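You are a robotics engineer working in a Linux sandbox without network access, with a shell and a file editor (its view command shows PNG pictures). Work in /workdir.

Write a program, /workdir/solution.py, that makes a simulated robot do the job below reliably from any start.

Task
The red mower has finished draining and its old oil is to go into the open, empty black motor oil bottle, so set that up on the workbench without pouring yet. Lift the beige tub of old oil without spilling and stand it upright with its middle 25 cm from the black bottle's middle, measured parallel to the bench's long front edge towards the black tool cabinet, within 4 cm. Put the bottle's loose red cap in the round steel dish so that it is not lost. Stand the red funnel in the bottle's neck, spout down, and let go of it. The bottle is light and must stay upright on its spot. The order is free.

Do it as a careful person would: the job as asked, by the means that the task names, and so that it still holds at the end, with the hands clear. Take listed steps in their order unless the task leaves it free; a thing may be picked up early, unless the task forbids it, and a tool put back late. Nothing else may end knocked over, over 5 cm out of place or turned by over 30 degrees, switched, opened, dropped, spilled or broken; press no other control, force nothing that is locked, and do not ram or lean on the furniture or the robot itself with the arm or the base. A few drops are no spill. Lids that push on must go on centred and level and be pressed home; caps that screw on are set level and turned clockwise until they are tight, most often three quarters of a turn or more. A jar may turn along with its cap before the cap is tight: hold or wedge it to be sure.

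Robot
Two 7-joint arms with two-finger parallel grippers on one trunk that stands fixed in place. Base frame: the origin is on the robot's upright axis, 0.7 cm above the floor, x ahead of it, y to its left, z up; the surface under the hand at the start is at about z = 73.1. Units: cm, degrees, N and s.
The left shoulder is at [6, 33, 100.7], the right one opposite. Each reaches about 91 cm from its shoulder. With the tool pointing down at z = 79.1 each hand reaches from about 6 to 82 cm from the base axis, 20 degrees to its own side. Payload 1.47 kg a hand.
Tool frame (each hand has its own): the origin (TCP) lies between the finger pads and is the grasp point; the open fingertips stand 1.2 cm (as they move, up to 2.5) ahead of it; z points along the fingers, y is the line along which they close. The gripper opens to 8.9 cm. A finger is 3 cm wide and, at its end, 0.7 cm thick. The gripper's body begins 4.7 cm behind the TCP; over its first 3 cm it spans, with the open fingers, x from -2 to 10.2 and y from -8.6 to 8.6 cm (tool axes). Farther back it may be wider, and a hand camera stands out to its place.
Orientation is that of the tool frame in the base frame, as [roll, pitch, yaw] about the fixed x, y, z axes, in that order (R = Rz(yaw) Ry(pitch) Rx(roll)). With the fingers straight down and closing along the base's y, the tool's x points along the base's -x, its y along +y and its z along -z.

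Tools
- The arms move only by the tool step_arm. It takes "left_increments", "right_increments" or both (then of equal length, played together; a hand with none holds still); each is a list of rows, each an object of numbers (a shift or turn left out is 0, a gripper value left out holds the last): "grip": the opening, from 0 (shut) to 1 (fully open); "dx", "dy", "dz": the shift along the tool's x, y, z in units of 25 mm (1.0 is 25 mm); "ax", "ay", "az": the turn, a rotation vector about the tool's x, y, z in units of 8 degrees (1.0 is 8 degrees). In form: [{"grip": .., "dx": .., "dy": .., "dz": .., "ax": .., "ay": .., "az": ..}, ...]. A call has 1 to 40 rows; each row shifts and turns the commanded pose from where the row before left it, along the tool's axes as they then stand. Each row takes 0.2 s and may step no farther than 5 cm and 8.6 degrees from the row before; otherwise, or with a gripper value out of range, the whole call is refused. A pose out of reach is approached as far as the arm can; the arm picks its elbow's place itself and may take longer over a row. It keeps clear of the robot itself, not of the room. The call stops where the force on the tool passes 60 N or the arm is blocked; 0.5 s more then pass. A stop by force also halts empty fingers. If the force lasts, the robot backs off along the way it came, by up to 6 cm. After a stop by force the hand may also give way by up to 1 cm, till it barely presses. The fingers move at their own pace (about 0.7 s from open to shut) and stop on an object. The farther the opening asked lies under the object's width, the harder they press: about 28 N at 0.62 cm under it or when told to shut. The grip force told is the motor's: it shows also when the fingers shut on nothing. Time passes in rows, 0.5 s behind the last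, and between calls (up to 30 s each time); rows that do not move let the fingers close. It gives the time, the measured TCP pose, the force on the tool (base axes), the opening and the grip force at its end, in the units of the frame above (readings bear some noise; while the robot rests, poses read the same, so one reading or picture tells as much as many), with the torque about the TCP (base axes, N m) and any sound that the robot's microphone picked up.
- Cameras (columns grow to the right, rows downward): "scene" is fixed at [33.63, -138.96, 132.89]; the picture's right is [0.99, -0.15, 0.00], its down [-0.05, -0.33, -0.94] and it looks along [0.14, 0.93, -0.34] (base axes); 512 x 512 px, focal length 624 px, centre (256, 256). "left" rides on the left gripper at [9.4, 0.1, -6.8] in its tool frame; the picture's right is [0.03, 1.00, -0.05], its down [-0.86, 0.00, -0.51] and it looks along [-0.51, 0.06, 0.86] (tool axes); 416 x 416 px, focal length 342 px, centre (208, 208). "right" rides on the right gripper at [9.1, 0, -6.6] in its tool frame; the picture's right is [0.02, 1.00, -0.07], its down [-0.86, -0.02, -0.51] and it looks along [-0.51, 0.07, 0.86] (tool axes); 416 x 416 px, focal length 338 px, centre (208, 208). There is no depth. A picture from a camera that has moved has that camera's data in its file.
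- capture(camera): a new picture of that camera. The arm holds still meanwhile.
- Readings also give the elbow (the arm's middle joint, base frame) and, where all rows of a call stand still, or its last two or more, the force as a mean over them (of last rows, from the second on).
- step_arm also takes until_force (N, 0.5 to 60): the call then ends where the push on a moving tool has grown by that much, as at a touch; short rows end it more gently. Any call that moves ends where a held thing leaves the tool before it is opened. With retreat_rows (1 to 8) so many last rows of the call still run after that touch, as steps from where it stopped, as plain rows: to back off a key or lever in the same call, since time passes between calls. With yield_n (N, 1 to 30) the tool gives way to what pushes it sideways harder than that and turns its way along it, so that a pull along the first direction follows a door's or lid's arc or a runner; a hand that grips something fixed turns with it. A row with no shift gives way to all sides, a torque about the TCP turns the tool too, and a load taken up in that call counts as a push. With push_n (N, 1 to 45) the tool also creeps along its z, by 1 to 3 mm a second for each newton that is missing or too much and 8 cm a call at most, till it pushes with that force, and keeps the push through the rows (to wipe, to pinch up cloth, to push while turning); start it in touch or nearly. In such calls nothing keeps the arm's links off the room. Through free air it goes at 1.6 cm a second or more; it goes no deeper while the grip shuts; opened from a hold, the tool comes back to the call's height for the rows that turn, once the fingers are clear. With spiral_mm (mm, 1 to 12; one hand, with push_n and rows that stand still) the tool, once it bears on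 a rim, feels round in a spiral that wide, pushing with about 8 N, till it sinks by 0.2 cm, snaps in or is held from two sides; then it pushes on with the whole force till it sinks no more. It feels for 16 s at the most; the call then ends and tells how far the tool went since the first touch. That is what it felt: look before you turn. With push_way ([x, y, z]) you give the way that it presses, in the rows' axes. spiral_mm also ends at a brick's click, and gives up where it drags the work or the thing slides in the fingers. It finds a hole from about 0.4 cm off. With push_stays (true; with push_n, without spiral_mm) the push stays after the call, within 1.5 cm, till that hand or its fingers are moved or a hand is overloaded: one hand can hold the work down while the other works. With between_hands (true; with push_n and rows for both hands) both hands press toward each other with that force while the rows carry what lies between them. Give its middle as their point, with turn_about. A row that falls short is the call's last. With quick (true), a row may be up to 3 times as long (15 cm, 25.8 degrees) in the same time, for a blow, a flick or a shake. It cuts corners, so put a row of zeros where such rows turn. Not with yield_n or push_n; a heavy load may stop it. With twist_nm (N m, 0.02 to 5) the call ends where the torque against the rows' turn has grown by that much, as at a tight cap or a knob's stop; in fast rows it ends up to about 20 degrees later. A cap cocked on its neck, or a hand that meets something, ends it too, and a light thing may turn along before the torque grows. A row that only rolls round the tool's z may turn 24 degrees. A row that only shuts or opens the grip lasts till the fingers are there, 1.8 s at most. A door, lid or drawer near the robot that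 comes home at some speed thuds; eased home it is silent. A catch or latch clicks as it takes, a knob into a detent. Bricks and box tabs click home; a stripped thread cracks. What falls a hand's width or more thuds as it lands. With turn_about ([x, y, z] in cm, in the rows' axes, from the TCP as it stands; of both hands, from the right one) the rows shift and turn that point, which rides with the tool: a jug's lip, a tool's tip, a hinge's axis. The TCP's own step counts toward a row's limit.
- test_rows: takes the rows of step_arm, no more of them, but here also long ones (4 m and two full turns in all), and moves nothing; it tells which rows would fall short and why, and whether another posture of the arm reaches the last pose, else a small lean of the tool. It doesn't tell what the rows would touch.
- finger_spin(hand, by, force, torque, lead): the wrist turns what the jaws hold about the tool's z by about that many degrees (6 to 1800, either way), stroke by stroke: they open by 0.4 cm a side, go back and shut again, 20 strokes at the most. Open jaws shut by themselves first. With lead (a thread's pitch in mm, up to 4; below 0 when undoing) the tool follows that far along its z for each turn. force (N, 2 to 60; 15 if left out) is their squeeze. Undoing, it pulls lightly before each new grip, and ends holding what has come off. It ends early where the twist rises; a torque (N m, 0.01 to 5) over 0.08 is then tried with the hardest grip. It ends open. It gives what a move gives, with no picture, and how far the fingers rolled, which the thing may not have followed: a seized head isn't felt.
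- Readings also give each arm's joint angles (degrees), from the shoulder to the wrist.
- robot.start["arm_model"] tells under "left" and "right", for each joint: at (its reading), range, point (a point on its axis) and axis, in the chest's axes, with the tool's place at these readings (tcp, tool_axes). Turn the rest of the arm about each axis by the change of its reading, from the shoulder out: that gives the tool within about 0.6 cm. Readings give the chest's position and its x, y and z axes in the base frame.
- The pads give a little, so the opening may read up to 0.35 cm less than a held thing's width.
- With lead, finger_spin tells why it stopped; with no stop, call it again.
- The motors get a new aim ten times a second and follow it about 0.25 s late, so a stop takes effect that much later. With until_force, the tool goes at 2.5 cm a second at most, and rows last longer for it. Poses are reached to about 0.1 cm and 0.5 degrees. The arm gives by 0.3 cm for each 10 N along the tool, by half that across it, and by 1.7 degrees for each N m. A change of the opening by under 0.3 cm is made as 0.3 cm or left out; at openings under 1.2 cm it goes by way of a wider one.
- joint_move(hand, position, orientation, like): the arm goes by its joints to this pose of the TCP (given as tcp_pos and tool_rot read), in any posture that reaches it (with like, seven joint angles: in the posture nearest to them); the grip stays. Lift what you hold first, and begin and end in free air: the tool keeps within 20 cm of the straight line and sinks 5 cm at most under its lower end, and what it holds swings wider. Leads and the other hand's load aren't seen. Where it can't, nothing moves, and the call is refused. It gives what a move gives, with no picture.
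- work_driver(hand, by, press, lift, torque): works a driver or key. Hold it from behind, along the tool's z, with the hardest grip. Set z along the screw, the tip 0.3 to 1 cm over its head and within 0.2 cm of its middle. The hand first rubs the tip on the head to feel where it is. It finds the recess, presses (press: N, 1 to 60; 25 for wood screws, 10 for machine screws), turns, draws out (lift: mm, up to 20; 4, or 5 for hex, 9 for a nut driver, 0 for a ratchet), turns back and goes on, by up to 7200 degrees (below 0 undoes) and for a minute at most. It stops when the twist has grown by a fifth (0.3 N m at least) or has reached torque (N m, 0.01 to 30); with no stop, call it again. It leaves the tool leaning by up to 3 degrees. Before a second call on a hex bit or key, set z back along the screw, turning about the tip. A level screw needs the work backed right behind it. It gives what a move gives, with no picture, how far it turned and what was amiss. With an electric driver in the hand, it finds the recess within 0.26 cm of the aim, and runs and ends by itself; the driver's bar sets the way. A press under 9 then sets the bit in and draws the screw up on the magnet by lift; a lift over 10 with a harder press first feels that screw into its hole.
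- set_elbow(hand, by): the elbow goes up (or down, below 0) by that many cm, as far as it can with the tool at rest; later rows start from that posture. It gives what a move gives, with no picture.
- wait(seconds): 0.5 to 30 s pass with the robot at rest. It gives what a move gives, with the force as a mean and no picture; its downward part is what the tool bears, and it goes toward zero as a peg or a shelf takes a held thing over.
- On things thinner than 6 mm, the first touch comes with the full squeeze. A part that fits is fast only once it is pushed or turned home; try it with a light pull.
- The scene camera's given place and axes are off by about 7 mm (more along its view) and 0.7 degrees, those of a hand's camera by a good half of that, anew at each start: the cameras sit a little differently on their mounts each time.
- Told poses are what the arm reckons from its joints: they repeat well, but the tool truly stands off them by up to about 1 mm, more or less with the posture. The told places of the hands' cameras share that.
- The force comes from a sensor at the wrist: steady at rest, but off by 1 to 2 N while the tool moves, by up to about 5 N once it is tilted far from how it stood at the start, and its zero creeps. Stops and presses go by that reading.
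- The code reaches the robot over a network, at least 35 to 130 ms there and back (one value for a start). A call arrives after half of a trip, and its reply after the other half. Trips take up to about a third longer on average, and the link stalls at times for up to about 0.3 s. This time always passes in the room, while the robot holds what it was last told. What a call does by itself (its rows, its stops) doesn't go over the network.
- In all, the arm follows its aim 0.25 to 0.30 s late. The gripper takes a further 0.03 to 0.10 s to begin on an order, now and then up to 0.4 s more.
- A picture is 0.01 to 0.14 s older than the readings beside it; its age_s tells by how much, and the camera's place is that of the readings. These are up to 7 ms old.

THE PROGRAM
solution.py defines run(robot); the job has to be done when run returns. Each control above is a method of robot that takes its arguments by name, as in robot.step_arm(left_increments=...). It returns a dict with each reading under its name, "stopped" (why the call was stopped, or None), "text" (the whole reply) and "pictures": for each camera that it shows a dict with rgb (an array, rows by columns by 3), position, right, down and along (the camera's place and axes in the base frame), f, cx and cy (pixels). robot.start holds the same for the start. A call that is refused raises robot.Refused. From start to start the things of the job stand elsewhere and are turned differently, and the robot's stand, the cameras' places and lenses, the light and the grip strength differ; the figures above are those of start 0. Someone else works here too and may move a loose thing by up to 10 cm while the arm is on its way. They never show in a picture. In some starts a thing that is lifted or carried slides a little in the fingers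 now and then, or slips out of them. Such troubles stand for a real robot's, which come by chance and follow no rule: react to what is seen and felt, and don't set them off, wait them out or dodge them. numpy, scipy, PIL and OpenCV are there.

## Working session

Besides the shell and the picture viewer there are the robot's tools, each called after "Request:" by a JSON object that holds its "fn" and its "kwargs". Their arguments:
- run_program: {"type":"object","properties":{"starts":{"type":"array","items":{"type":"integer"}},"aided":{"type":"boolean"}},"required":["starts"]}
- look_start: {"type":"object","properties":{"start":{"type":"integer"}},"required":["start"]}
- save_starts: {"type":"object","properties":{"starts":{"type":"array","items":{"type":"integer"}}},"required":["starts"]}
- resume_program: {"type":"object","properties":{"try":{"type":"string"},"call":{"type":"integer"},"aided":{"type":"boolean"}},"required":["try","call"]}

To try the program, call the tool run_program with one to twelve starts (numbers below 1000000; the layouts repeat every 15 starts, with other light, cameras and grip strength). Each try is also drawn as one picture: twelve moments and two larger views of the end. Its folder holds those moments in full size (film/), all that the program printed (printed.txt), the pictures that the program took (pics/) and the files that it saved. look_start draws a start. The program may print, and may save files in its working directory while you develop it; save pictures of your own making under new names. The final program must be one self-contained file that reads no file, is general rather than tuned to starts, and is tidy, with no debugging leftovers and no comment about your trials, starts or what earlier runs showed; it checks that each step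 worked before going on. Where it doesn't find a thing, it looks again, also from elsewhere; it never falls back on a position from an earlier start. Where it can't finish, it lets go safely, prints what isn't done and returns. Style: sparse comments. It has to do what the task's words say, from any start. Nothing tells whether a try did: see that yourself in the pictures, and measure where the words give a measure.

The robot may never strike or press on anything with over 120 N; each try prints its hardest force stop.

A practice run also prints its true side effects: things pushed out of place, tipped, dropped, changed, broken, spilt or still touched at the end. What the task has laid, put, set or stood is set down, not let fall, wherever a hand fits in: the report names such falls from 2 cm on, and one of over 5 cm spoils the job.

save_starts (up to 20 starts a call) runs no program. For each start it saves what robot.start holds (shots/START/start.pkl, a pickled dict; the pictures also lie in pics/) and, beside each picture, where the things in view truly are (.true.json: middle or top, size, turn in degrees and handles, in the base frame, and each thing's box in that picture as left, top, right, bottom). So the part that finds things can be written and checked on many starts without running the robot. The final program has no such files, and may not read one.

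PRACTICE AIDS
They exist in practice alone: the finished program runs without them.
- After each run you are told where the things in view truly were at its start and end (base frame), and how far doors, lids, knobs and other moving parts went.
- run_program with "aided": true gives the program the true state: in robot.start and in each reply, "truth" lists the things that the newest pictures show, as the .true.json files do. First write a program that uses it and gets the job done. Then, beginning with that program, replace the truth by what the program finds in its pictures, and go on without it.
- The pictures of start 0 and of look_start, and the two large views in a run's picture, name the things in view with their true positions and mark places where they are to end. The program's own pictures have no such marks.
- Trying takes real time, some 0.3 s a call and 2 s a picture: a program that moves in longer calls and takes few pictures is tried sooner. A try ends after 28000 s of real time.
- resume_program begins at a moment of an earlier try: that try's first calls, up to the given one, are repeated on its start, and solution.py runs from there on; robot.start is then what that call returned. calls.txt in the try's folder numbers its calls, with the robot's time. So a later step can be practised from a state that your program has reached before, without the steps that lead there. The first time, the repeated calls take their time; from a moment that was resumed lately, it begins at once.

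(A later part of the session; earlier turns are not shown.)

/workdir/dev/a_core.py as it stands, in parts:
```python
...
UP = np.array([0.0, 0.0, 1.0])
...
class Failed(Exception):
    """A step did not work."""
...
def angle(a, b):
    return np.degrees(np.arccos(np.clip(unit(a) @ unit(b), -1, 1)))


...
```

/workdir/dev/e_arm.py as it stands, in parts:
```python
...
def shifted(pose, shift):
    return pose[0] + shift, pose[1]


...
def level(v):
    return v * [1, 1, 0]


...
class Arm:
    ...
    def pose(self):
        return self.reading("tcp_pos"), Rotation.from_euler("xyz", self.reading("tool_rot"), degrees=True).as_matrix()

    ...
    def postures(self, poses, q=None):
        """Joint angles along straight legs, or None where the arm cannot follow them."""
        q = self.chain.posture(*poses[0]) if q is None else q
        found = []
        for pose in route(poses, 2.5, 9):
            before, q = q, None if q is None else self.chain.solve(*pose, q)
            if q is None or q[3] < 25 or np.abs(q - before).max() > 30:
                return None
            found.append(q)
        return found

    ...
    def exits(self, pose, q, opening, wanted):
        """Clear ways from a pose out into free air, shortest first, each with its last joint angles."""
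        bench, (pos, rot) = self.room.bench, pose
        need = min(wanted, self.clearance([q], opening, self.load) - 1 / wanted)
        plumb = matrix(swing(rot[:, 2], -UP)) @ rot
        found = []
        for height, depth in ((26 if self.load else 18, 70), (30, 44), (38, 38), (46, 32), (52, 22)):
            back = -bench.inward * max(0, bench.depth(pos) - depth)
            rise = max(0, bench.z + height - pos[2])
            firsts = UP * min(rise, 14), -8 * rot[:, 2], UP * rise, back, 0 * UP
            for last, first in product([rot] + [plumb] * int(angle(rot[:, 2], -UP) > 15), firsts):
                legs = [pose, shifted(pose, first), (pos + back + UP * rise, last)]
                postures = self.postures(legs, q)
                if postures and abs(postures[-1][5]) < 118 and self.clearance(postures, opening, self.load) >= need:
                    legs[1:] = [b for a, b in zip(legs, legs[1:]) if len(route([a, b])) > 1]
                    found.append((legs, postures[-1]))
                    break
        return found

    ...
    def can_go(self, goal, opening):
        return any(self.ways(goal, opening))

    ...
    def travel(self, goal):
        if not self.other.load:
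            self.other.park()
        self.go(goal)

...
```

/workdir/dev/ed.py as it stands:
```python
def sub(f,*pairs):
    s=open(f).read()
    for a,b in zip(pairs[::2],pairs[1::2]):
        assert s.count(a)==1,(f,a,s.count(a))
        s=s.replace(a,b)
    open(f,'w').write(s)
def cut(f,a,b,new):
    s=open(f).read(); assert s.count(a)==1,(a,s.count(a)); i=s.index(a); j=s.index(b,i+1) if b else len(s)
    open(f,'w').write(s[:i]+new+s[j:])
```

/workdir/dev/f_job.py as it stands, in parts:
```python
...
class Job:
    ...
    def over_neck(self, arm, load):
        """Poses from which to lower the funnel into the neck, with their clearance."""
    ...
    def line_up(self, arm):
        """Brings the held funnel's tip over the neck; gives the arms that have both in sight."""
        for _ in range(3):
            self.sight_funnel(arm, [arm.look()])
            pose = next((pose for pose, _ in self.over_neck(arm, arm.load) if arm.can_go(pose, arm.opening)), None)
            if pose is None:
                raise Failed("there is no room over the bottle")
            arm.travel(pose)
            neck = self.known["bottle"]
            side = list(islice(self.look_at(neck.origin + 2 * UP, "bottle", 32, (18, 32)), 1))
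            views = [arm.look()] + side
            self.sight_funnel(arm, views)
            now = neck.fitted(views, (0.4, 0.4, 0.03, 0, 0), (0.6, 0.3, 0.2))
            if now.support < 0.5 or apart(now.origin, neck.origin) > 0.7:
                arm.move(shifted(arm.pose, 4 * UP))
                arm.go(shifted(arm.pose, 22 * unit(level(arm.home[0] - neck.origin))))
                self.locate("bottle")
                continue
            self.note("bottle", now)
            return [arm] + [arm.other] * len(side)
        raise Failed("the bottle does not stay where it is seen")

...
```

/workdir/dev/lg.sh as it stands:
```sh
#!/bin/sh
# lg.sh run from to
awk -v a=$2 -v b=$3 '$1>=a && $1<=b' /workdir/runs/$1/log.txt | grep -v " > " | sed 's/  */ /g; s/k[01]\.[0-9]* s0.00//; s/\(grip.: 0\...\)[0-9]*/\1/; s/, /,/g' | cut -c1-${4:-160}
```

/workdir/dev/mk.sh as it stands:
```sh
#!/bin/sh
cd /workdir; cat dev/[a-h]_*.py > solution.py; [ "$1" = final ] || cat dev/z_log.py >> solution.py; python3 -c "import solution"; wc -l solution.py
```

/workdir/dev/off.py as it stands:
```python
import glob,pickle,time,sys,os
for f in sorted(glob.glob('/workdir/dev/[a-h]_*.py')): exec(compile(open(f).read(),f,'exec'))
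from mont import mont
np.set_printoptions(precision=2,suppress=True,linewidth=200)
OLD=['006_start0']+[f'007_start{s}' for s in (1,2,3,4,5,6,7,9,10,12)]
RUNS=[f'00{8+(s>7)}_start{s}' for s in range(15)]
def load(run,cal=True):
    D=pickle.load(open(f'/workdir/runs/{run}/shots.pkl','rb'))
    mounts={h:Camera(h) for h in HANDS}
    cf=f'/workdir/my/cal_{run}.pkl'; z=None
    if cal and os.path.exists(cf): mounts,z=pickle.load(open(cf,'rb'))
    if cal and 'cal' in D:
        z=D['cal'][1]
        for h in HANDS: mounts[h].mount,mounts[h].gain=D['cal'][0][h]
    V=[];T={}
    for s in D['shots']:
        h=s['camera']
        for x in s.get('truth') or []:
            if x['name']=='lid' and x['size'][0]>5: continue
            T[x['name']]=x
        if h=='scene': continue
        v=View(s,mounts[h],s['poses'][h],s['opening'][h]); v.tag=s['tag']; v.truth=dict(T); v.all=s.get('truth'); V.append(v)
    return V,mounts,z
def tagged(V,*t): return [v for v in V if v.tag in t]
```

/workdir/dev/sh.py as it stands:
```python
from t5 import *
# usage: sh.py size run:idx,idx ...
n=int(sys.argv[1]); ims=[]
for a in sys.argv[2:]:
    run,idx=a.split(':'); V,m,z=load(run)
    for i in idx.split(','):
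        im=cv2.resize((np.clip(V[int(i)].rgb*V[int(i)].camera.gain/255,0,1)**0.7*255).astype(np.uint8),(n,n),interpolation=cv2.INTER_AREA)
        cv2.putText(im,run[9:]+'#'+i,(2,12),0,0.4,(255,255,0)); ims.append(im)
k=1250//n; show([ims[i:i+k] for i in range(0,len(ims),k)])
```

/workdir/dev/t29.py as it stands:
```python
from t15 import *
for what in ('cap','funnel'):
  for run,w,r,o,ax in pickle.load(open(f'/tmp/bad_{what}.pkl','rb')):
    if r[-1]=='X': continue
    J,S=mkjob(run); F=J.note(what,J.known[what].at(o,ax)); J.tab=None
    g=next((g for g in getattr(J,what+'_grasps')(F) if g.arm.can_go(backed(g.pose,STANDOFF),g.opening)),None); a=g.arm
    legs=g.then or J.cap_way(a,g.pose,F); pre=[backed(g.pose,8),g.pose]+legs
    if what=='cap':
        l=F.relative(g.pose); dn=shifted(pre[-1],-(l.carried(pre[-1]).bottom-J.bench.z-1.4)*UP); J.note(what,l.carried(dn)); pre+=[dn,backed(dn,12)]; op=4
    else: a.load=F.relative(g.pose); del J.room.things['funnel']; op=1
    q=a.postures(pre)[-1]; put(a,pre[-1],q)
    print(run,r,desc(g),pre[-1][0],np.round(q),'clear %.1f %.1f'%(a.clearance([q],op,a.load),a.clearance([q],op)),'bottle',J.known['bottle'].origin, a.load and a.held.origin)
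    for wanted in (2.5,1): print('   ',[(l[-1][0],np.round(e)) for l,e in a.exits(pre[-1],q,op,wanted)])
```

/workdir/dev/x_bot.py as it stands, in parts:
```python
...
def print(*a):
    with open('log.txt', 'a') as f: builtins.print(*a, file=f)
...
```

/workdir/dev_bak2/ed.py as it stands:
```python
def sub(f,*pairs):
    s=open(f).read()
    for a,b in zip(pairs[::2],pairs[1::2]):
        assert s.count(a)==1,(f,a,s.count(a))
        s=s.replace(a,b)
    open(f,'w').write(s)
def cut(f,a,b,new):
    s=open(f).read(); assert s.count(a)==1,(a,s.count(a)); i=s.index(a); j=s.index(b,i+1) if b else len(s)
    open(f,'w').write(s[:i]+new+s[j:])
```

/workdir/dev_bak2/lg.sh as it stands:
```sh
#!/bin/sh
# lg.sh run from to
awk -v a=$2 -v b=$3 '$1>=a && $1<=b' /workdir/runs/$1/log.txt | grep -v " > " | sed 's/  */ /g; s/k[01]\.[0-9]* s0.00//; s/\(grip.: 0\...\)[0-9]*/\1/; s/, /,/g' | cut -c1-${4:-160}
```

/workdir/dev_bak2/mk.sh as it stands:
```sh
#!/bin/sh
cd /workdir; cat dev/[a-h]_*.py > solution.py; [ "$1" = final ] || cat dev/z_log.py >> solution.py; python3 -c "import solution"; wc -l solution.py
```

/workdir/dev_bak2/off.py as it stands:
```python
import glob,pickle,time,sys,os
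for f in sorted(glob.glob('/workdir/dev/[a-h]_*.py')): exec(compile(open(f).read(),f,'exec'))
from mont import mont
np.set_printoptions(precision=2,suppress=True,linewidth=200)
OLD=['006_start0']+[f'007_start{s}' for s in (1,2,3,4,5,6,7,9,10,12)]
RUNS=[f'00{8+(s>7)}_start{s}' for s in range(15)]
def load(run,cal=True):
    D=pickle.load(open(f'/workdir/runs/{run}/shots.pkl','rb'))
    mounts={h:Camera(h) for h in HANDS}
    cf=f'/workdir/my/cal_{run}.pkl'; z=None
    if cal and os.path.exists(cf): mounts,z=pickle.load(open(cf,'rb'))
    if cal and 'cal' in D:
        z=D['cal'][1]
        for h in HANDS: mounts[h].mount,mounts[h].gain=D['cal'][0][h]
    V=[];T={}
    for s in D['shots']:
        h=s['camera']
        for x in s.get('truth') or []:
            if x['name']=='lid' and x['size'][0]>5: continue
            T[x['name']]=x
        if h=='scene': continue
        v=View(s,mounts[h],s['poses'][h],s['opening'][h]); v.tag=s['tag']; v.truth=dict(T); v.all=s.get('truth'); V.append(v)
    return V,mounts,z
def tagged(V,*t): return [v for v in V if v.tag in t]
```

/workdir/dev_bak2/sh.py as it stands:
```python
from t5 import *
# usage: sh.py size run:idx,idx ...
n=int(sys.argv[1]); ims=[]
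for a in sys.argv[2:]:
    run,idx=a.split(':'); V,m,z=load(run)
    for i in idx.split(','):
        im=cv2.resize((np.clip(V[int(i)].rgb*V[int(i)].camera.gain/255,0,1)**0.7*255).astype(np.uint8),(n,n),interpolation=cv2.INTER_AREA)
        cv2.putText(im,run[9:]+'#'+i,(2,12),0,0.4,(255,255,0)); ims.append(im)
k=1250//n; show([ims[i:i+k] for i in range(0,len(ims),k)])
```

```bash
cd /workdir/dev; cat > /tmp/e.py <<'E'
from ed import *
sub('e_arm.py','''            for last, first in product([rot] + [plumb] * int(angle(rot[:, 2], -UP) > 15), firsts):
                legs = [pose, shifted(pose, first), (pos + back + UP * rise, last)]
''','''            for (draw, last), first in product(endings, firsts):
                legs = [pose, shifted(pose, first), (pos + back + draw + UP * rise, last)]
''','''        found = []
        for height, depth in ((26''','''        inwards = level(self.chain.shoulder - pos)
        endings = [(0, rot)]
        if angle(rot[:, 2], -UP) > 15:
            endings.append((0, plumb))
        if np.linalg.norm(inwards) > 55:
            endings.append((0.2 * inwards, plumb))
        found = []
        for height, depth in ((26''')
sub('f_job.py','''            pose = next((pose for pose, _ in self.over_neck(arm, arm.load) if arm.can_go(pose, arm.opening)), None)
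            if pose is None:
                raise Failed("there is no room over the bottle")
            arm.travel(pose)
''','''            pose = next((pose for pose, _ in self.over_neck(arm, arm.load) if arm.can_go(pose, arm.opening)), None)
            if pose is None:
                raise Failed("there is no room over the bottle")
            arm.travel(pose)
''')
E
PYTHONPATH=. python3 /tmp/e.py;python3 t29.py | cut -c1-200
```

```text
008_start1 rP r yaw-40 lean0 [32.6  32.1  91.21] [ 67.  60.   1.  35.  -1.  85. -72.] clear 4.8 4.8 bottle [44.25 -1.14 95.51] None
    [(array([ 27.28,  19.08, 113.01]), array([ 67.,  21.,   2.,  62.,  -1.,  96., -72.]))]
    [(array([ 27.28,  19.08, 105.01]), array([ 66.,  17.,   2.,  82.,  -0.,  81., -72.])), (array([ 27.28,  19.08, 113.01]), array([ 67.,  21.,   2.,  62.,  -1.,  96., -72.]))]
008_start1 rP r yaw-59 lean0 [32.6  32.1  91.21] [ 68.  60.   1.  35.  -1.  85. -52.] clear 7.5 7.5 bottle [44.25 -1.14 95.51] None
    [(array([ 27.28,  19.08, 105.01]), array([ 67.,  17.,   1.,  82.,  -0.,  81., -52.])), (array([ 27.28,  19.08, 113.01]), array([ 67.,  21.,   1.,  62.,  -0.,  96., -52.]))]
    [(array([27.28, 19.08, 93.01]), array([ 67.,  19.,   1.,  98.,  -0.,  63., -52.])), (array([ 27.28,  19.08, 105.01]), array([ 67.,  17.,   1.,  82.,  -0.,  81., -52.])), (array([ 27.28,  19.08, 11
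008_start1 rP r yaw-100 lean0 [32.6  32.1  91.21] [ 68.  60.   0.  35.  -0.  85. -12.] clear 6.7 6.7 bottle [44.25 -1.14 95.51] None
    [(array([27.28, 19.08, 93.01]), array([ 67.,  19.,   1.,  98.,  -0.,  63., -12.])), (array([ 27.28,  19.08, 105.01]), array([ 67.,  17.,   1.,  82.,  -0.,  81., -12.])), (array([ 27.28,  19.08, 11
    [(array([27.28, 19.08, 93.01]), array([ 67.,  19.,   1.,  98.,  -0.,  63., -12.])), (array([ 27.28,  19.08, 105.01]), array([ 67.,  17.,   1.,  82.,  -0.,  81., -12.])), (array([ 27.28,  19.08, 11
008_start1 rP r yaw-40 lean0 [32.6  32.1  91.21] [ 67.  60.   1.  35.  -1.  85. -72.] clear 4.8 4.8 bottle [44.25 -1.14 95.51] None
    [(array([ 27.28,  19.08, 113.01]), array([ 67.,  21.,   1.,  62.,  -0.,  96., -72.]))]
    [(array([ 27.28,  19.08, 105.01]), array([ 67.,  17.,   1.,  82.,  -0.,  81., -72.])), (array([ 27.28,  19.08, 113.01]), array([ 67.,  21.,   1.,  62.,  -0.,  96., -72.]))]
009_start8 rN r yaw-86 lean66 [32.47 13.64 89.27] [  56.   26.   28.  108.  115.  -44. -171.] clear 0.5 0.5 bottle [48.95  1.4  95.07] [37.25 16.05 89.81]
    []
    []
009_start14 rN l yaw153 lean34 [ 65.11 -10.55  91.81] [14. 61. 30. 45. 10. 72.  7.] clear 6.0 6.0 bottle [57.93  7.53 97.83] [ 63.33 -15.77  92.36]
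    [(array([ 53.28,  -1.83, 114.79]), array([ 27.,  35.,  21.,  40., -12., 107.,  22.]))]
    [(array([ 53.28,  -1.83, 102.79]), array([19., 24., 23., 77., -9., 81., 23.])), (array([ 53.28,  -1.83, 106.79]), array([ 20.,  25.,  23.,  69., -10.,  88.,  23.])), (array([ 53.28,  -1.83, 114.79
```

```bash
cd /workdir/dev; sh mk.sh; cat fails.sh; OMP_NUM_THREADS=1 python3 t15.py | cut -c1-220
```

```text
1762 solution.py
#!/bin/sh
for d in /workdir/runs/$1_*; do echo "== $(basename $d)"; grep -E "FAILED|REFUSED|(stowed|seated|placed) False|heard|thud" $d/log.txt | sed 's/  */ /g' | cut -c1-${2:-130}; done
0 | l yaw-80 lean0 0.1s h6 | r yaw-119 lean52 1.1s to [12 10] hd -120 | r yaw149 lean31 0.3s neck m5.0 0.1s | r yaw109 lean0 0.1s legs1 h3.5 m4.2
1 | r yaw-59 lean0 0.4s h6 | r yaw-59 lean51 4.9s to [15 10] hd -60 | r yaw-150 lean31 0.3s neck m5.0 0.1s | r yaw-50 lean0 0.2s legs1 h3.5 m3.3
2 | l yaw-80 lean0 0.2s h6 | l yaw-160 lean51 1.6s to [12 -1] hd 155 | r yaw-114 lean31 0.4s neck m5.0 0.1s | r yaw-50 lean0 0.2s legs1 h3.5 m3.9
3 | l yaw-120 lean0 0.2s h6 | r yaw100 lean52 0.6s to [ -5 -10] hd 99 | r yaw-169 lean31 0.3s neck m5.0 0.1s | r yaw-50 lean0 0.2s legs1 h3.5 m2.0
4 | l yaw-80 lean0 0.1s h6 | r yaw140 lean52 0.5s to [ 18 -16] hd 139 | r yaw-129 lean31 0.3s neck m5.0 0.1s | r yaw-69 lean0 0.2s legs1 h3.5 m3.9
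5 | l yaw-80 lean0 0.2s h6 | r yaw79 lean52 0.8s to [ -9 -12] hd 125 | r yaw-144 lean31 0.2s neck m5.0 0.1s | r yaw130 lean0 0.2s legs1 h3.5 m5.2
6 | l yaw140 lean19 0.8s h6 | r yaw160 lean51 0.6s to [1 2] hd 114 | r yaw-154 lean31 0.2s neck m5.0 0.2s | r yaw-30 lean0 0.3s legs1 h3.5 m3.2
7 | l yaw-59 lean0 0.1s h6 | r yaw99 lean52 2.0s to [19 -1] hd 100 | r yaw-169 lean31 0.2s neck m5.0 0.3s | r yaw-50 lean0 0.2s legs1 h3.5 m3.4
8 | l yaw-80 lean19 0.8s h6 | r yaw-79 lean51 1.4s to [1 9] hd -80 | r yaw-170 lean31 0.4s neck m5.0 0.1s | r yaw130 lean0 0.1s legs1 h3.5 m5.6
9 | l yaw-80 lean0 0.1s h6 | r yaw-120 lean51 6.2s to [11  7] hd -119 | r yaw162 lean34 0.7s neck m5.0 0.0s | r yaw-50 lean0 0.2s legs1 h3.5 m3.8
10 | l yaw-59 lean0 0.4s h6 | r yaw-100 lean51 0.8s to [-4 -7] hd -99 | r yaw169 lean31 0.4s neck m5.0 0.2s | r yaw-50 lean11 1.0s legs2 h3.5 m3.4
11 | l yaw-80 lean0 0.2s h6 | r yaw140 lean52 0.5s to [1 1] hd 139 | r yaw-129 lean31 0.4s neck m5.0 0.2s | r yaw-50 lean0 0.2s legs1 h3.5 m3.5
12 | l yaw19 lean19 1.4s h6 | r yaw120 lean52 0.7s to [ 13 -15] hd 119 | r yaw-149 lean31 0.3s neck m5.0 0.2s | r yaw109 lean0 1.5s legs2 h3.5 m2.2
13 | l yaw-59 lean0 0.2s h6 | l yaw-159 lean51 2.2s to [13  3] hd 154 | r yaw-114 lean31 0.6s neck m5.0 0.3s | r yaw109 lean0 0.4s legs1 h3.5 m5.9
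14 | l yaw-59 lean0 0.1s h6 | r yaw-100 lean51 0.8s to [1 7] hd -99 | r yaw169 lean31 0.4s neck m5.0 0.1s | r yaw89 lean24 2.1s legs1 h3.5 m7.0
```

Request:
{"fn": "run_program", "kwargs": {"starts": [112,113,114,115,116,117,118,119,120,121,122,123], "aided": true}}

```text
start 112: the program ran to its end; ended at 252 s after 143 calls; force stops 0; side effects: none; picture: runs/021_start112/film.png
truly, at the start (base frame, cm): funnel middle [29.7, -17.1, 79.4], turned 158.0 degrees; motor oil bottle middle [61.9, 2.0, 84.2], turned -94.0 degrees; jack stand middle [89.9, 16.4, 85.3], turned -114.0 degrees; lid middle [32.5, 11.6, 74.4], turned -99.0 degrees; steel parts dish middle [48.2, 36.2, 75.4], turned -134.0 degrees; plastic tub middle [71.8, -14.5, 77.6], turned -106.0 degrees; workbench top top [56.7, -27.0, 73.3], turned -94.0 degrees
truly, at the end (base frame, cm): funnel middle [62.3, 1.1, 95.4], turned -65.0 degrees; motor oil bottle middle [61.9, 2.0, 84.2], turned -94.0 degrees; jack stand middle [89.9, 16.4, 85.3], turned -114.0 degrees; lid middle [48.5, 36.1, 75.8], turned -99.0 degrees; steel parts dish middle [48.2, 36.2, 75.4], turned -134.0 degrees; plastic tub middle [60.2, -22.9, 77.6], turned -108.0 degrees; workbench top top [56.7, -27.0, 73.3], turned -94.0 degrees
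truly, parts that move: red mower rear right wheel turns from 0 (shut) to 360 (open) degrees: -0 at the start, -0 to -0 on the way, -0 at the end; red mower front right wheel turns from 0 (shut) to 360 (open) degrees: -0 at the start, -0 to -0 on the way, -0 at the end; jack stand release lever turns from 0 (shut) to 48 (open) degrees: -0 at the start, -0 to -0 on the way, -0 at the end; jack stand post slides from 0 (shut) to 129 (open) mm: 25.3 at the start, 25.3 to 25.3 on the way, 25.3 at the end; red mower oil drain boss slides from 0 (shut) to 0 (open) mm: 0 at the start, 0 to 0 on the way, 0 at the end; red mower crankshaft hub turns from 0 (shut) to 360 (open) degrees: 0 at the start, 0 to 0 on the way, 0 at the end

start 113: the program ran to its end; ended at 297 s after 171 calls; force stops 0; side effects: none; picture: runs/021_start113/film.png
truly, at the start (base frame, cm): funnel middle [39.1, -26.6, 80.6], turned 157.0 degrees; motor oil bottle middle [49.0, 1.3, 85.4], turned -88.0 degrees; jack stand middle [86.7, 17.9, 86.4], turned -108.0 degrees; lid middle [31.1, 7.6, 75.6], turned -94.0 degrees; steel parts dish middle [32.3, 37.6, 76.5], turned -161.0 degrees; plastic tub middle [71.0, -15.9, 78.8], turned -97.0 degrees; workbench top top [57.6, -28.5, 74.5], turned -88.0 degrees
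truly, at the end (base frame, cm): funnel middle [49.9, 1.9, 96.6], turned 31.0 degrees; motor oil bottle middle [49.0, 1.3, 85.4], turned -89.0 degrees; jack stand middle [86.7, 17.9, 86.4], turned -108.0 degrees; lid middle [32.7, 37.5, 76.9], turned -93.0 degrees; steel parts dish middle [32.3, 37.6, 76.5], turned -161.0 degrees; plastic tub middle [49.4, -24.0, 78.8], turned -98.0 degrees; workbench top top [57.6, -28.5, 74.5], turned -88.0 degrees
truly, parts that move: red mower rear right wheel turns from 0 (shut) to 360 (open) degrees: -0 at the start, -0 to -0 on the way, -0 at the end; jack stand post slides from 0 (shut) to 129 (open) mm: 25.4 at the start, 25.4 to 25.4 on the way, 25.4 at the end; jack stand release lever turns from 0 (shut) to 48 (open) degrees: -0 at the start, -0 to -0 on the way, -0 at the end; red mower front right wheel turns from 0 (shut) to 360 (open) degrees: -0 at the start, -0 to -0 on the way, -0 at the end; red mower crankshaft hub turns from 0 (shut) to 360 (open) degrees: 0 at the start, 0 to 0 on the way, 0 at the end; red mower primer bulb slides from 0 (shut) to 7 (open) mm: -0 at the start, -0 to -0 on the way, -0 at the end

start 114: the program ran to its end; ended at 256 s after 146 calls; force stops 0; side effects: none; picture: runs/021_start114/film.png
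truly, at the start (base frame, cm): funnel middle [27.2, -34.8, 80.4], turned -79.0 degrees; motor oil bottle middle [54.2, 9.2, 85.2], turned -89.0 degrees; jack stand middle [83.7, 24.4, 86.2], turned -109.0 degrees; lid middle [28.3, 14.0, 75.3], turned -87.0 degrees; steel parts dish middle [36.9, 2.9, 76.3], turned 25.0 degrees; plastic tub middle [69.3, -8.5, 78.8], turned -104.0 degrees; workbench top top [54.6, -21.9, 74.3], turned -89.0 degrees; lid middle [40.8, -49.5, 91.1], turned 131.0 degrees; lid middle [49.7, 32.4, 89.2], turned -96.0 degrees
truly, at the end (base frame, cm): funnel middle [54.7, 8.4, 96.4], turned -59.0 degrees; motor oil bottle middle [54.2, 9.2, 85.2], turned -89.0 degrees; jack stand middle [83.7, 24.4, 86.2], turned -109.0 degrees; lid middle [37.4, 2.6, 76.7], turned -86.0 degrees; steel parts dish middle [36.9, 2.9, 76.3], turned 25.0 degrees; plastic tub middle [55.0, -15.5, 78.8], turned -104.0 degrees; workbench top top [54.6, -21.9, 74.3], turned -89.0 degrees; lid middle [40.8, -49.5, 91.1], turned 131.0 degrees; lid middle [49.7, 32.4, 89.2], turned -96.0 degrees; spray can middle [40.8, -49.5, 83.0], turned 131.0 degrees; red mower rear right wheel middle [83.1, 30.8, 115.9], turned to 0.0 degrees (shut 0.0, open 360.0)
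truly, parts that move: red mower rear right wheel turns from 0 (shut) to 360 (open) degrees: 0 at the start, 0 to 0 on the way, 0 at the end; red mower front right wheel turns from 0 (shut) to 360 (open) degrees: 0 at the start, 0 to 0 on the way, 0 at the end; jack stand post slides from 0 (shut) to 129 (open) mm: 25.4 at the start, 25.4 to 25.4 on the way, 25.4 at the end; jack stand release lever turns from 0 (shut) to 48 (open) degrees: -0 at the start, -0 to -0 on the way, -0 at the end

start 115: the program ran to its end; ended at 248 s after 146 calls; force stops 0; side effects: none; picture: runs/021_start115/film.png
truly, at the start (base frame, cm): funnel middle [61.1, -26.7, 81.9], turned -55.0 degrees; motor oil bottle middle [53.2, -1.3, 86.8], turned -84.0 degrees; jack stand middle [96.2, 18.7, 87.9], turned -104.0 degrees; lid middle [40.2, 4.7, 76.7], turned -84.0 degrees; steel parts dish middle [63.9, 26.6, 77.7], turned 129.0 degrees; plastic tub middle [83.9, -16.7, 80.2], turned -101.0 degrees; workbench top top [70.1, -30.9, 75.6], turned -84.0 degrees
truly, at the end (base frame, cm): funnel middle [54.0, -0.6, 98.4], turned 42.0 degrees; motor oil bottle middle [53.2, -1.3, 86.8], turned -84.0 degrees; jack stand middle [96.2, 18.7, 87.9], turned -104.0 degrees; lid middle [64.1, 27.2, 78.1], turned -84.0 degrees; steel parts dish middle [63.9, 26.6, 77.7], turned 129.0 degrees; plastic tub middle [55.8, -26.8, 80.2], turned -102.0 degrees; workbench top top [70.1, -30.9, 75.6], turned -84.0 degrees
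truly, parts that move: red mower rear right wheel turns from 0 (shut) to 360 (open) degrees: -0 at the start, -0 to -0 on the way, -0 at the end; jack stand release lever turns from 0 (shut) to 48 (open) degrees: -0 at the start, -0 to -0 on the way, -0 at the end; jack stand post slides from 0 (shut) to 132 (open) mm: 26 at the start, 26 to 26 on the way, 26 at the end; red mower front right wheel turns from 0 (shut) to 360 (open) degrees: -0 at the start, -0 to -0 on the way, -0 at the end; red mower crankshaft hub turns from 0 (shut) to 360 (open) degrees: 0 at the start, 0 to 0 on the way, 0 at the end; red mower oil drain boss slides from 0 (shut) to 0 (open) mm: 0 at the start, 0 to 0 on the way, 0 at the end

start 116: the program ran to its end; ended at 279 s after 166 calls; force stops 0; side effects: none; picture: runs/021_start116/film.png
truly, at the start (base frame, cm): funnel middle [37.4, -8.7, 81.5], turned 92.0 degrees; motor oil bottle middle [55.4, 1.8, 86.4], turned -89.0 degrees; jack stand middle [86.0, 20.2, 87.5], turned -109.0 degrees; lid middle [28.5, 10.1, 76.3], turned -90.0 degrees; steel parts dish middle [45.3, 35.2, 77.3], turned -171.0 degrees; plastic tub middle [71.4, -13.2, 79.8], turned -95.0 degrees; workbench top top [56.2, -27.3, 75.2], turned -89.0 degrees
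truly, at the end (base frame, cm): funnel middle [55.0, 0.9, 98.0], turned -113.0 degrees; motor oil bottle middle [55.4, 1.8, 86.4], turned -89.0 degrees; jack stand middle [86.0, 20.2, 87.5], turned -109.0 degrees; lid middle [46.0, 35.3, 77.7], turned -90.0 degrees; steel parts dish middle [45.3, 35.2, 77.3], turned -171.0 degrees; plastic tub middle [55.8, -23.3, 79.8], turned -97.0 degrees; paint can middle [42.1, -44.4, 83.1], turned 170.0 degrees; lid middle [65.4, 34.8, 90.5], turned -125.0 degrees
truly, parts that move: red mower rear right wheel turns from 0 (shut) to 360 (open) degrees: -0 at the start, -0 to -0 on the way, -0 at the end; jack stand post slides from 0 (shut) to 132 (open) mm: 26 at the start, 26 to 26 on the way, 26 at the end; jack stand release lever turns from 0 (shut) to 48 (open) degrees: -0 at the start, -0 to -0 on the way, -0 at the end; red mower front right wheel turns from 0 (shut) to 360 (open) degrees: -0 at the start, -0 to -0 on the way, -0 at the end; red mower crankshaft hub turns from 0 (shut) to 360 (open) degrees: 0 at the start, 0 to 0 on the way, 0 at the end; red mower oil drain boss slides from 0 (shut) to 0 (open) mm: 0 at the start, 0 to 0 on the way, 0 at the end

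start 117: the program ran to its end; ended at 257 s after 145 calls; force stops 0; side effects: none; picture: runs/021_start117/film.png
truly, at the start (base frame, cm): funnel middle [35.2, -14.4, 79.9], turned 8.0 degrees; motor oil bottle middle [44.1, 6.0, 84.7], turned -88.0 degrees; jack stand middle [90.4, 23.0, 85.8], turned -108.0 degrees; lid middle [33.6, 12.5, 74.9], turned -84.0 degrees; steel parts dish middle [54.4, 27.6, 75.9], turned 91.0 degrees; plastic tub middle [74.1, -9.0, 78.1], turned -91.0 degrees; workbench top top [61.8, -23.4, 73.9], turned -88.0 degrees; lid middle [57.1, -3.6, 88.7], turned -144.0 degrees
truly, at the end (base frame, cm): funnel middle [45.1, 6.0, 96.0], turned 2.0 degrees; motor oil bottle middle [44.1, 6.0, 84.7], turned -88.0 degrees; jack stand middle [90.4, 23.0, 85.8], turned -108.0 degrees; lid middle [54.8, 27.4, 76.3], turned -84.0 degrees; steel parts dish middle [54.4, 27.6, 75.9], turned 91.0 degrees; plastic tub middle [44.7, -19.0, 78.1], turned -89.0 degrees; workbench top top [61.8, -23.4, 73.9], turned -88.0 degrees; lid middle [49.7, 47.6, 88.7], turned 121.0 degrees; chain lube can middle [49.7, 47.6, 81.7], turned 121.0 degrees
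truly, parts that move: red mower rear right wheel turns from 0 (shut) to 360 (open) degrees: -0 at the start, -0 to -0 on the way, -0 at the end; jack stand release lever turns from 0 (shut) to 48 (open) degrees: -0 at the start, -0 to -0 on the way, -0 at the end; jack stand post slides from 0 (shut) to 129 (open) mm: 25.3 at the start, 25.3 to 25.3 on the way, 25.3 at the end; red mower trailing shield turns from 0 (shut) to 80 (open) degrees: -0 at the start, -0 to -0 on the way, -0 at the end; red mower crankshaft hub turns from 0 (shut) to 360 (open) degrees: 0 at the start, 0 to 0 on the way, 0 at the end; red mower front right wheel turns from 0 (shut) to 360 (open) degrees: -0 at the start, -0 to -0 on the way, -0 at the end

start 118: the program ran to its end; ended at 265 s after 148 calls; force stops 0; side effects: none; picture: runs/021_start118/film.png
truly, at the start (base frame, cm): funnel middle [31.7, -21.3, 82.9], turned -44.0 degrees; motor oil bottle middle [61.6, 15.2, 87.8], turned -83.0 degrees; jack stand middle [85.5, 32.7, 88.9], turned -103.0 degrees; lid middle [29.7, 17.7, 77.7], turned -83.0 degrees; steel parts dish middle [41.7, 47.9, 78.7], turned 142.0 degrees; plastic tub middle [73.1, -1.9, 81.0], turned -95.0 degrees; workbench top top [60.3, -17.3, 76.6], turned -83.0 degrees
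truly, at the end (base frame, cm): funnel middle [61.8, 14.2, 99.3], turned -83.0 degrees; motor oil bottle middle [61.6, 15.2, 87.8], turned -83.0 degrees; jack stand middle [85.5, 32.7, 88.9], turned -103.0 degrees; lid middle [41.9, 48.0, 79.1], turned -83.0 degrees; steel parts dish middle [41.7, 47.9, 78.7], turned 142.0 degrees; plastic tub middle [64.2, -9.7, 81.0], turned -95.0 degrees; workbench top top [60.3, -17.3, 76.6], turned -83.0 degrees; lid middle [50.4, -37.9, 91.9], turned 22.0 degrees; chain lube can middle [50.4, -37.9, 84.7], turned 22.0 degrees; red mower rear right wheel middle [84.3, 39.2, 119.3], turned to -0.0 degrees (shut 0.0, open 360.0)
truly, parts that move: red mower rear right wheel turns from 0 (shut) to 360 (open) degrees: -0 at the start, -0 to -0 on the way, -0 at the end; jack stand post slides from 0 (shut) to 132 (open) mm: 26 at the start, 26 to 26 on the way, 26 at the end; jack stand release lever turns from 0 (shut) to 48 (open) degrees: -0 at the start, -0 to -0 on the way, -0 at the end; red mower front right wheel turns from 0 (shut) to 360 (open) degrees: -0 at the start, -0 to -0 on the way, -0 at the end

start 119: the program ran to its end; ended at 254 s after 144 calls; force stops 0; side effects: none; picture: runs/021_start119/film.png
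truly, at the start (base frame, cm): funnel middle [54.0, -34.1, 83.2], turned -152.0 degrees; motor oil bottle middle [57.9, 7.5, 88.1], turned -88.0 degrees; jack stand middle [98.5, 23.9, 89.2], turned -108.0 degrees; lid middle [41.9, 12.7, 78.0], turned -92.0 degrees; steel parts dish middle [49.8, 28.8, 79.0], turned 89.0 degrees; plastic tub middle [82.5, -9.2, 81.5], turned -103.0 degrees; workbench top top [69.3, -23.9, 76.9], turned -88.0 degrees
truly, at the end (base frame, cm): funnel middle [57.6, 8.4, 99.6], turned 111.0 degrees; motor oil bottle middle [57.9, 7.5, 88.1], turned -88.0 degrees; jack stand middle [98.5, 23.9, 89.2], turned -108.0 degrees; lid middle [49.8, 29.1, 79.4], turned -92.0 degrees; steel parts dish middle [49.8, 28.8, 79.0], turned 89.0 degrees; plastic tub middle [58.8, -16.9, 81.5], turned -98.0 degrees; workbench top top [69.3, -23.9, 76.9], turned -88.0 degrees; lid middle [70.6, 35.5, 92.2], turned -61.0 degrees
truly, parts that move: jack stand release lever turns from 0 (shut) to 48 (open) degrees: -0 at the start, -0 to -0 on the way, -0 at the end; jack stand post slides from 0 (shut) to 132 (open) mm: 26 at the start, 26 to 26 on the way, 26 at the end; red mower rear right wheel turns from 0 (shut) to 360 (open) degrees: -0 at the start, -0 to -0 on the way, -0 at the end; red mower front right wheel turns from 0 (shut) to 360 (open) degrees: -0 at the start, -0 to -0 on the way, -0 at the end; red mower crankshaft hub turns from 0 (shut) to 360 (open) degrees: 0 at the start, 0 to 0 on the way, 0 at the end

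start 120: the program ran to its end; ended at 284 s after 167 calls; force stops 0; side effects: none; picture: runs/021_start120/film.png
truly, at the start (base frame, cm): funnel middle [39.3, -40.2, 79.2], turned -25.0 degrees; motor oil bottle middle [47.8, -8.6, 84.0], turned -96.0 degrees; jack stand middle [90.0, 3.4, 85.0], turned -116.0 degrees; lid middle [33.5, 2.7, 74.2], turned -97.0 degrees; steel parts dish middle [37.7, 17.9, 75.2], turned 158.0 degrees; plastic tub middle [71.4, -25.9, 77.5], turned -112.0 degrees; workbench top top [55.2, -38.5, 73.1], turned -96.0 degrees
truly, at the end (base frame, cm): funnel middle [48.7, -8.4, 95.2], turned 12.0 degrees; motor oil bottle middle [47.8, -8.6, 84.0], turned -96.0 degrees; jack stand middle [90.0, 3.4, 85.0], turned -116.0 degrees; lid middle [38.2, 18.0, 75.6], turned -97.0 degrees; steel parts dish middle [37.7, 17.9, 75.2], turned 158.0 degrees; plastic tub middle [44.9, -33.6, 77.5], turned -110.0 degrees; workbench top top [55.2, -38.5, 73.1], turned -96.0 degrees
truly, parts that move: red mower rear right wheel turns from 0 (shut) to 360 (open) degrees: -0 at the start, -0 to -0 on the way, -0 at the end; red mower front right wheel turns from 0 (shut) to 360 (open) degrees: -0 at the start, -0 to -0 on the way, -0 at the end; jack stand release lever turns from 0 (shut) to 48 (open) degrees: -0 at the start, -0 to -0 on the way, -0 at the end; jack stand post slides from 0 (shut) to 128 (open) mm: 25.3 at the start, 25.3 to 25.3 on the way, 25.3 at the end

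start 121: the program ran to its end; ended at 281 s after 149 calls; force stops 0; side effects: none; picture: runs/021_start121/film.png
truly, at the start (base frame, cm): funnel middle [34.0, -33.4, 80.8], turned 150.0 degrees; motor oil bottle middle [44.3, -1.1, 85.6], turned -93.0 degrees; jack stand middle [88.5, 12.2, 86.6], turned -113.0 degrees; lid middle [31.8, 6.0, 75.8], turned -98.0 degrees; steel parts dish middle [32.4, 32.3, 76.7], turned 113.0 degrees; plastic tub middle [71.0, -20.1, 78.9], turned -109.0 degrees; workbench top top [55.8, -31.8, 74.7], turned -93.0 degrees
truly, at the end (base frame, cm): funnel middle [43.4, -0.6, 96.8], turned 147.0 degrees; motor oil bottle middle [44.3, -1.1, 85.6], turned -93.0 degrees; jack stand middle [88.5, 12.2, 86.6], turned -113.0 degrees; lid middle [33.0, 32.1, 77.1], turned -98.0 degrees; steel parts dish middle [32.4, 32.3, 76.7], turned 113.0 degrees; plastic tub middle [42.8, -26.3, 78.9], turned -107.0 degrees; workbench top top [55.8, -31.8, 74.7], turned -93.0 degrees; paint can middle [29.6, -57.8, 82.4], turned -132.0 degrees
truly, parts that move: red mower rear right wheel turns from 0 (shut) to 360 (open) degrees: -0 at the start, -0 to -0 on the way, -0 at the end; red mower front right wheel turns from 0 (shut) to 360 (open) degrees: -0 at the start, -0 to -0 on the way, -0 at the end; jack stand release lever turns from 0 (shut) to 48 (open) degrees: -0 at the start, -0 to -0 on the way, -0 at the end; jack stand post slides from 0 (shut) to 129 (open) mm: 25.4 at the start, 25.4 to 25.4 on the way, 25.4 at the end; red mower crankshaft hub turns from 0 (shut) to 360 (open) degrees: -0 at the start, -0 to -0 on the way, -0 at the end

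start 122: the program ran to its end; ended at 272 s after 150 calls; force stops 0; side effects: none; picture: runs/021_start122/film.png
truly, at the start (base frame, cm): funnel middle [28.9, -18.9, 84.4], turned 90.0 degrees; motor oil bottle middle [65.8, 1.9, 89.5], turned -92.0 degrees; jack stand middle [91.4, 16.9, 90.6], turned -112.0 degrees; lid middle [31.4, 10.0, 79.1], turned -90.0 degrees; steel parts dish middle [39.6, 33.4, 80.2], turned -166.0 degrees; plastic tub middle [73.2, -16.2, 82.7], turned -104.0 degrees; workbench top top [57.7, -29.8, 78.0], turned -92.0 degrees
truly, at the end (base frame, cm): funnel middle [66.6, 2.5, 101.4], turned 38.0 degrees; motor oil bottle middle [65.8, 1.9, 89.5], turned -92.0 degrees; jack stand middle [91.4, 16.9, 90.6], turned -112.0 degrees; lid middle [39.7, 33.4, 80.6], turned -90.0 degrees; steel parts dish middle [39.6, 33.4, 80.2], turned -166.0 degrees; plastic tub middle [64.5, -23.3, 82.7], turned -104.0 degrees; workbench top top [57.7, -29.8, 78.0], turned -92.0 degrees; paint can middle [62.2, 35.1, 86.4], turned -68.0 degrees
truly, parts that move: red mower rear right wheel turns from 0 (shut) to 360 (open) degrees: -0 at the start, -0 to -0 on the way, -0 at the end; jack stand post slides from 0 (shut) to 136 (open) mm: 26.7 at the start, 26.7 to 26.7 on the way, 26.7 at the end; red mower front right wheel turns from 0 (shut) to 360 (open) degrees: -0 at the start, -0 to -0 on the way, -0 at the end; jack stand release lever turns from 0 (shut) to 48 (open) degrees: -0 at the start, -0 to -0 on the way, -0 at the end; red mower crankshaft hub turns from 0 (shut) to 360 (open) degrees: -0 at the start, -0 to -0 on the way, -0 at the end

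start 123: the program ran to its end; ended at 295 s after 172 calls; force stops 0; side effects: none; picture: runs/021_start123/film.png
truly, at the start (base frame, cm): funnel middle [45.2, -22.7, 84.7], turned -176.0 degrees; motor oil bottle middle [71.2, -3.5, 89.7], turned -94.0 degrees; jack stand middle [90.6, 12.4, 90.8], turned -114.0 degrees; lid middle [30.6, 8.8, 79.5], turned -96.0 degrees; steel parts dish middle [37.3, 20.8, 80.5], turned 104.0 degrees; plastic tub middle [71.8, -19.9, 82.9], turned -106.0 degrees; workbench top top [56.1, -32.9, 78.3], turned -94.0 degrees; lid middle [56.3, -9.3, 93.9], turned -6.0 degrees; chain lube can middle [56.3, -9.3, 86.6], turned -6.0 degrees; paint can middle [60.4, 28.3, 86.6], turned -36.0 degrees
truly, at the end (base frame, cm): funnel middle [72.1, -3.1, 101.4], turned 26.0 degrees; motor oil bottle middle [71.2, -3.6, 89.7], turned -94.0 degrees; jack stand middle [90.6, 12.4, 90.8], turned -114.0 degrees; lid middle [37.9, 20.8, 80.9], turned -96.0 degrees; steel parts dish middle [37.3, 20.8, 80.5], turned 104.0 degrees; plastic tub middle [69.3, -28.6, 82.9], turned -104.0 degrees; workbench top top [56.1, -32.9, 78.3], turned -94.0 degrees
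truly, parts that move: red mower rear right wheel turns from 0 (shut) to 360 (open) degrees: -0 at the start, -0 to -0 on the way, -0 at the end; red mower front right wheel turns from 0 (shut) to 360 (open) degrees: -0 at the start, -0 to -0 on the way, -0 at the end; jack stand release lever turns from 0 (shut) to 48 (open) degrees: -0 at the start, -0 to -0 on the way, -0 at the end; jack stand post slides from 0 (shut) to 134 (open) mm: 26.5 at the start, 26.5 to 26.5 on the way, 26.5 at the end; red mower oil drain boss slides from 0 (shut) to 0 (open) mm: 0 at the start, 0 to 0 on the way, 0 at the end; red mower crankshaft hub turns from 0 (shut) to 360 (open) degrees: -0 at the start, -0 to -0 on the way, -0 at the end
```

```bash
cd /workdir/dev; sh fails.sh 021; grep -c "insert False" ../runs/021_*/log.txt | tr '\n' ' '; for s in 113 116 120 123; do echo "-- $s"; grep -B3 -A1 "FAILED" ../runs/021_start$s/log.txt | sed 's/  */ /g; s/ q \[[^]]*\]//' | cut -c1-170; done
```

```text
== 021_start112
== 021_start113
 82 139.6 FAILED sight_funnel the funnel does not sit right in the fingers
 89 151.1 < funnel_seated False 0.0s 
== 021_start114
== 021_start115
== 021_start116
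 85 141.2 FAILED seat_funnel it slipped out of the fingers
 87 143.9 < funnel_seated False 0.0s 
== 021_start117
== 021_start118
== 021_start119
== 021_start120
 68 110.5 FAILED seat_funnel it slipped out of the fingers
 70 113.1 < funnel_seated False 0.0s 
== 021_start121
== 021_start122
== 021_start123
 87 142.7 FAILED line_up it slipped out of the fingers
 89 145.6 < funnel_seated False 0.0s 
../runs/021_start112/log.txt:0 ../runs/021_start113/log.txt:0 ../runs/021_start114/log.txt:0 ../runs/021_start115/log.txt:0 ../runs/021_start116/log.txt:0 ../runs/021_start117/log.txt:0 ../runs/021_start118/log.txt:0 ../runs/021_start119/log.txt:0 ../runs/021_start120/log.txt:0 ../runs/021_start121/log.txt:0 ../runs/021_start122/log.txt:0 ../runs/021_start123/log.txt:0 -- 113
 81 139.6 > stand_funnel right holds Funnel([ 43.05 -32.28 89.84] [ 0.01 0.01 -1. ] k1.01 s0.00) tip [ 43.13 -32.13 77.55]
 81 139.6 > line_up right holds Funnel([ 43.05 -32.28 89.84] [ 0.01 0.01 -1. ] k1.01 s0.00) tip [ 43.13 -32.13 77.55]
 82 139.6 ~ look r #30
 82 139.6 FAILED sight_funnel the funnel does not sit right in the fingers
 82 139.6 > let_go funnel
-- 116
 84 138.7 ~ step_ r {'grip': 0.0} [39.99, -10.52, 85.91] F [0.4, 0.0, 3.7] o 0.72 
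 84 138.7 < pick Grasp(right [ 39.81 -10.33 85.75] z[-0.39 0.32 -0.86] then=True) 1.0s 
 85 141.2 ~ step_ r 14 [36.72, -7.85, 91.49] F [0.0, 0.0, -0.5] o 0.0 STOP stopped in row 10 (right hand): the held thing left the tool; the commanded pose is now th 
 85 141.2 FAILED seat_funnel it slipped out of the fingers
 85 141.2 > let_go funnel
-- 120
 67 106.3 ~ step_ r {'grip': 0.0} [38.77, -39.41, 83.55] F [1.9, 1.2, 0.0] o 1.77 
 67 106.3 < pick Grasp(right [ 38.66 -39.22 83.46] z[-0.39 -0.68 -0.62] then=True) 2.8s 
 68 110.5 ~ step_ r 23 [44.22, -38.02, 83.13] F [-1.2, 0.0, 0.8] o 0.0 STOP stopped in row 19 (right hand): the held thing left the tool; the commanded pose is now th 
 68 110.5 FAILED seat_funnel it slipped out of the fingers
 68 110.5 > let_go funnel
-- 123
 86 140.8 ~ look r #30
 86 140.8 < sight_funnel right holds Funnel([ 38.15 -32.62 94.49] [-0.02 -0.08 -1. ] k1.05 s0.00) tip [ 37.93 -33.63 81.78] 0.0s ('TRUE', [37.3, -33.9, 88.2], 175)
 87 142.7 ~ step_ r 7 [38.68, -27.2, 99.21] F [-1.4, 0.8, -0.9] o 0.0 STOP stopped in row 4 (right hand): the held thing left the tool; the commanded pose is now the 
 87 142.7 FAILED line_up it slipped out of the fingers
 87 142.7 > let_go funnel
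```

```bash
cd /workdir/dev; sh lg.sh 021_start113 79 92 170 | sed 's/ q \[[^]]*\]//'; python3 - <<'E'
from off import *
V,m,z=load('021_start113')
for i in (29,30,31): print(V[i].truth['funnel'], V[i].pose[1].T@(np.array(V[i].truth['funnel']['centre'])-V[i].pose[0]))
E
python3 sh.py 400 021_start113:29,30,32
```

```text
 79 135.0 ~ step_ r 17 [42.74,-32.23,84.81] F [0.3,0.1,0.1] o 3.56 
 80 136.2 ~ step_ r {'grip': 0.0} [42.74,-32.23,84.85] F [0.5,-0.3,1.2] o 0.76 
 80 136.2 < pick Grasp(right [ 42.74 -32.01 84.84] z[ 0.13 -0.52 -0.85] then=True) 1.1s 
 81 139.6 ~ step_ r 14 [44.1,-37.61,89.23] F [-0.1,-0.3,-0.7] o 0.36 
 82 139.6 ~ look r #30
 82 139.6 FAILED sight_funnel the funnel does not sit right in the fingers
 83 144.1 ~ step_ r 19 [44.21,-32.76,89.37] F [-0.7,1.3,8.9] o 0.44 
 84 145.3 ~ step_ r 3 [44.35,-32.83,89.34] F [-0.7,0.5,15.7] o 0.48 
 85 146.2 ~ step_ r 17 [44.46,-32.78,89.41] F [-0.7,0.4,3.1] o 0.36 STOP stopped in row 2 (right hand): the force on the tool changed by as 
 86 147.3 ~ step_ r 18 [44.48,-32.79,89.42] F [0.1,0.3,0.9] o 0.36 STOP stopped in row 2 (right hand): the force on the tool changed by as m
 87 148.3 ~ step_ r 18 [44.5,-32.82,89.41] F [0.3,0.4,0.2] o 0.36 STOP stopped in row 2 (right hand): the force on the tool changed by as mu
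 87 148.3 < note Funnel([ 42.26 -31.51 84.6 ] [ 0.8 -0.46 -0.38] ) 0.0s ('TRUE',[41.6,-28.7,86.0],148)
 88 149.3 ~ step_ r {'grip': 0.32} [44.49,-32.83,89.4] F [0.5,0.3,-0.2] o 2.88 
 89 151.1 ~ step_ r 6 [40.79,-30.64,96.14] F [0.5,0.2,-0.2] o 2.88 
 89 151.1 < funnel_seated False 0.0s 
 90 155.3 ~ joint r 0 [40.02,-46.03,124.01] F [0.3,-0.1,0.0] o 2.88 
 91 158.1 ~ step_ l 7 [48.97,19.42,121.24] F [-0.2,0.0,-0.1] o 8.88 
 92 158.1 ~ look l #31
{'name': 'funnel', 'centre': [42.8, -35.1, 76.8], 'size': [13.2, 11.2, 12.2], 'yaw': 172.0, 'tilt': 113, 'foot_top_z': [66.6, 87.1]} [-0.74 -1.73 16.45]
{'name': 'funnel', 'centre': [41.6, -28.7, 86.0], 'size': [13.2, 11.2, 12.2], 'yaw': 152.0, 'tilt': 148, 'foot_top_z': [76.2, 95.7]} [-0.54 -5.55  8.06]
{'name': 'funnel', 'centre': [62.5, -35.0, 76.9], 'size': [13.2, 11.2, 12.2], 'yaw': -16.0, 'tilt': 113, 'foot_top_z': [66.6, 87.2]} [-44.06  13.24  54.72]
```

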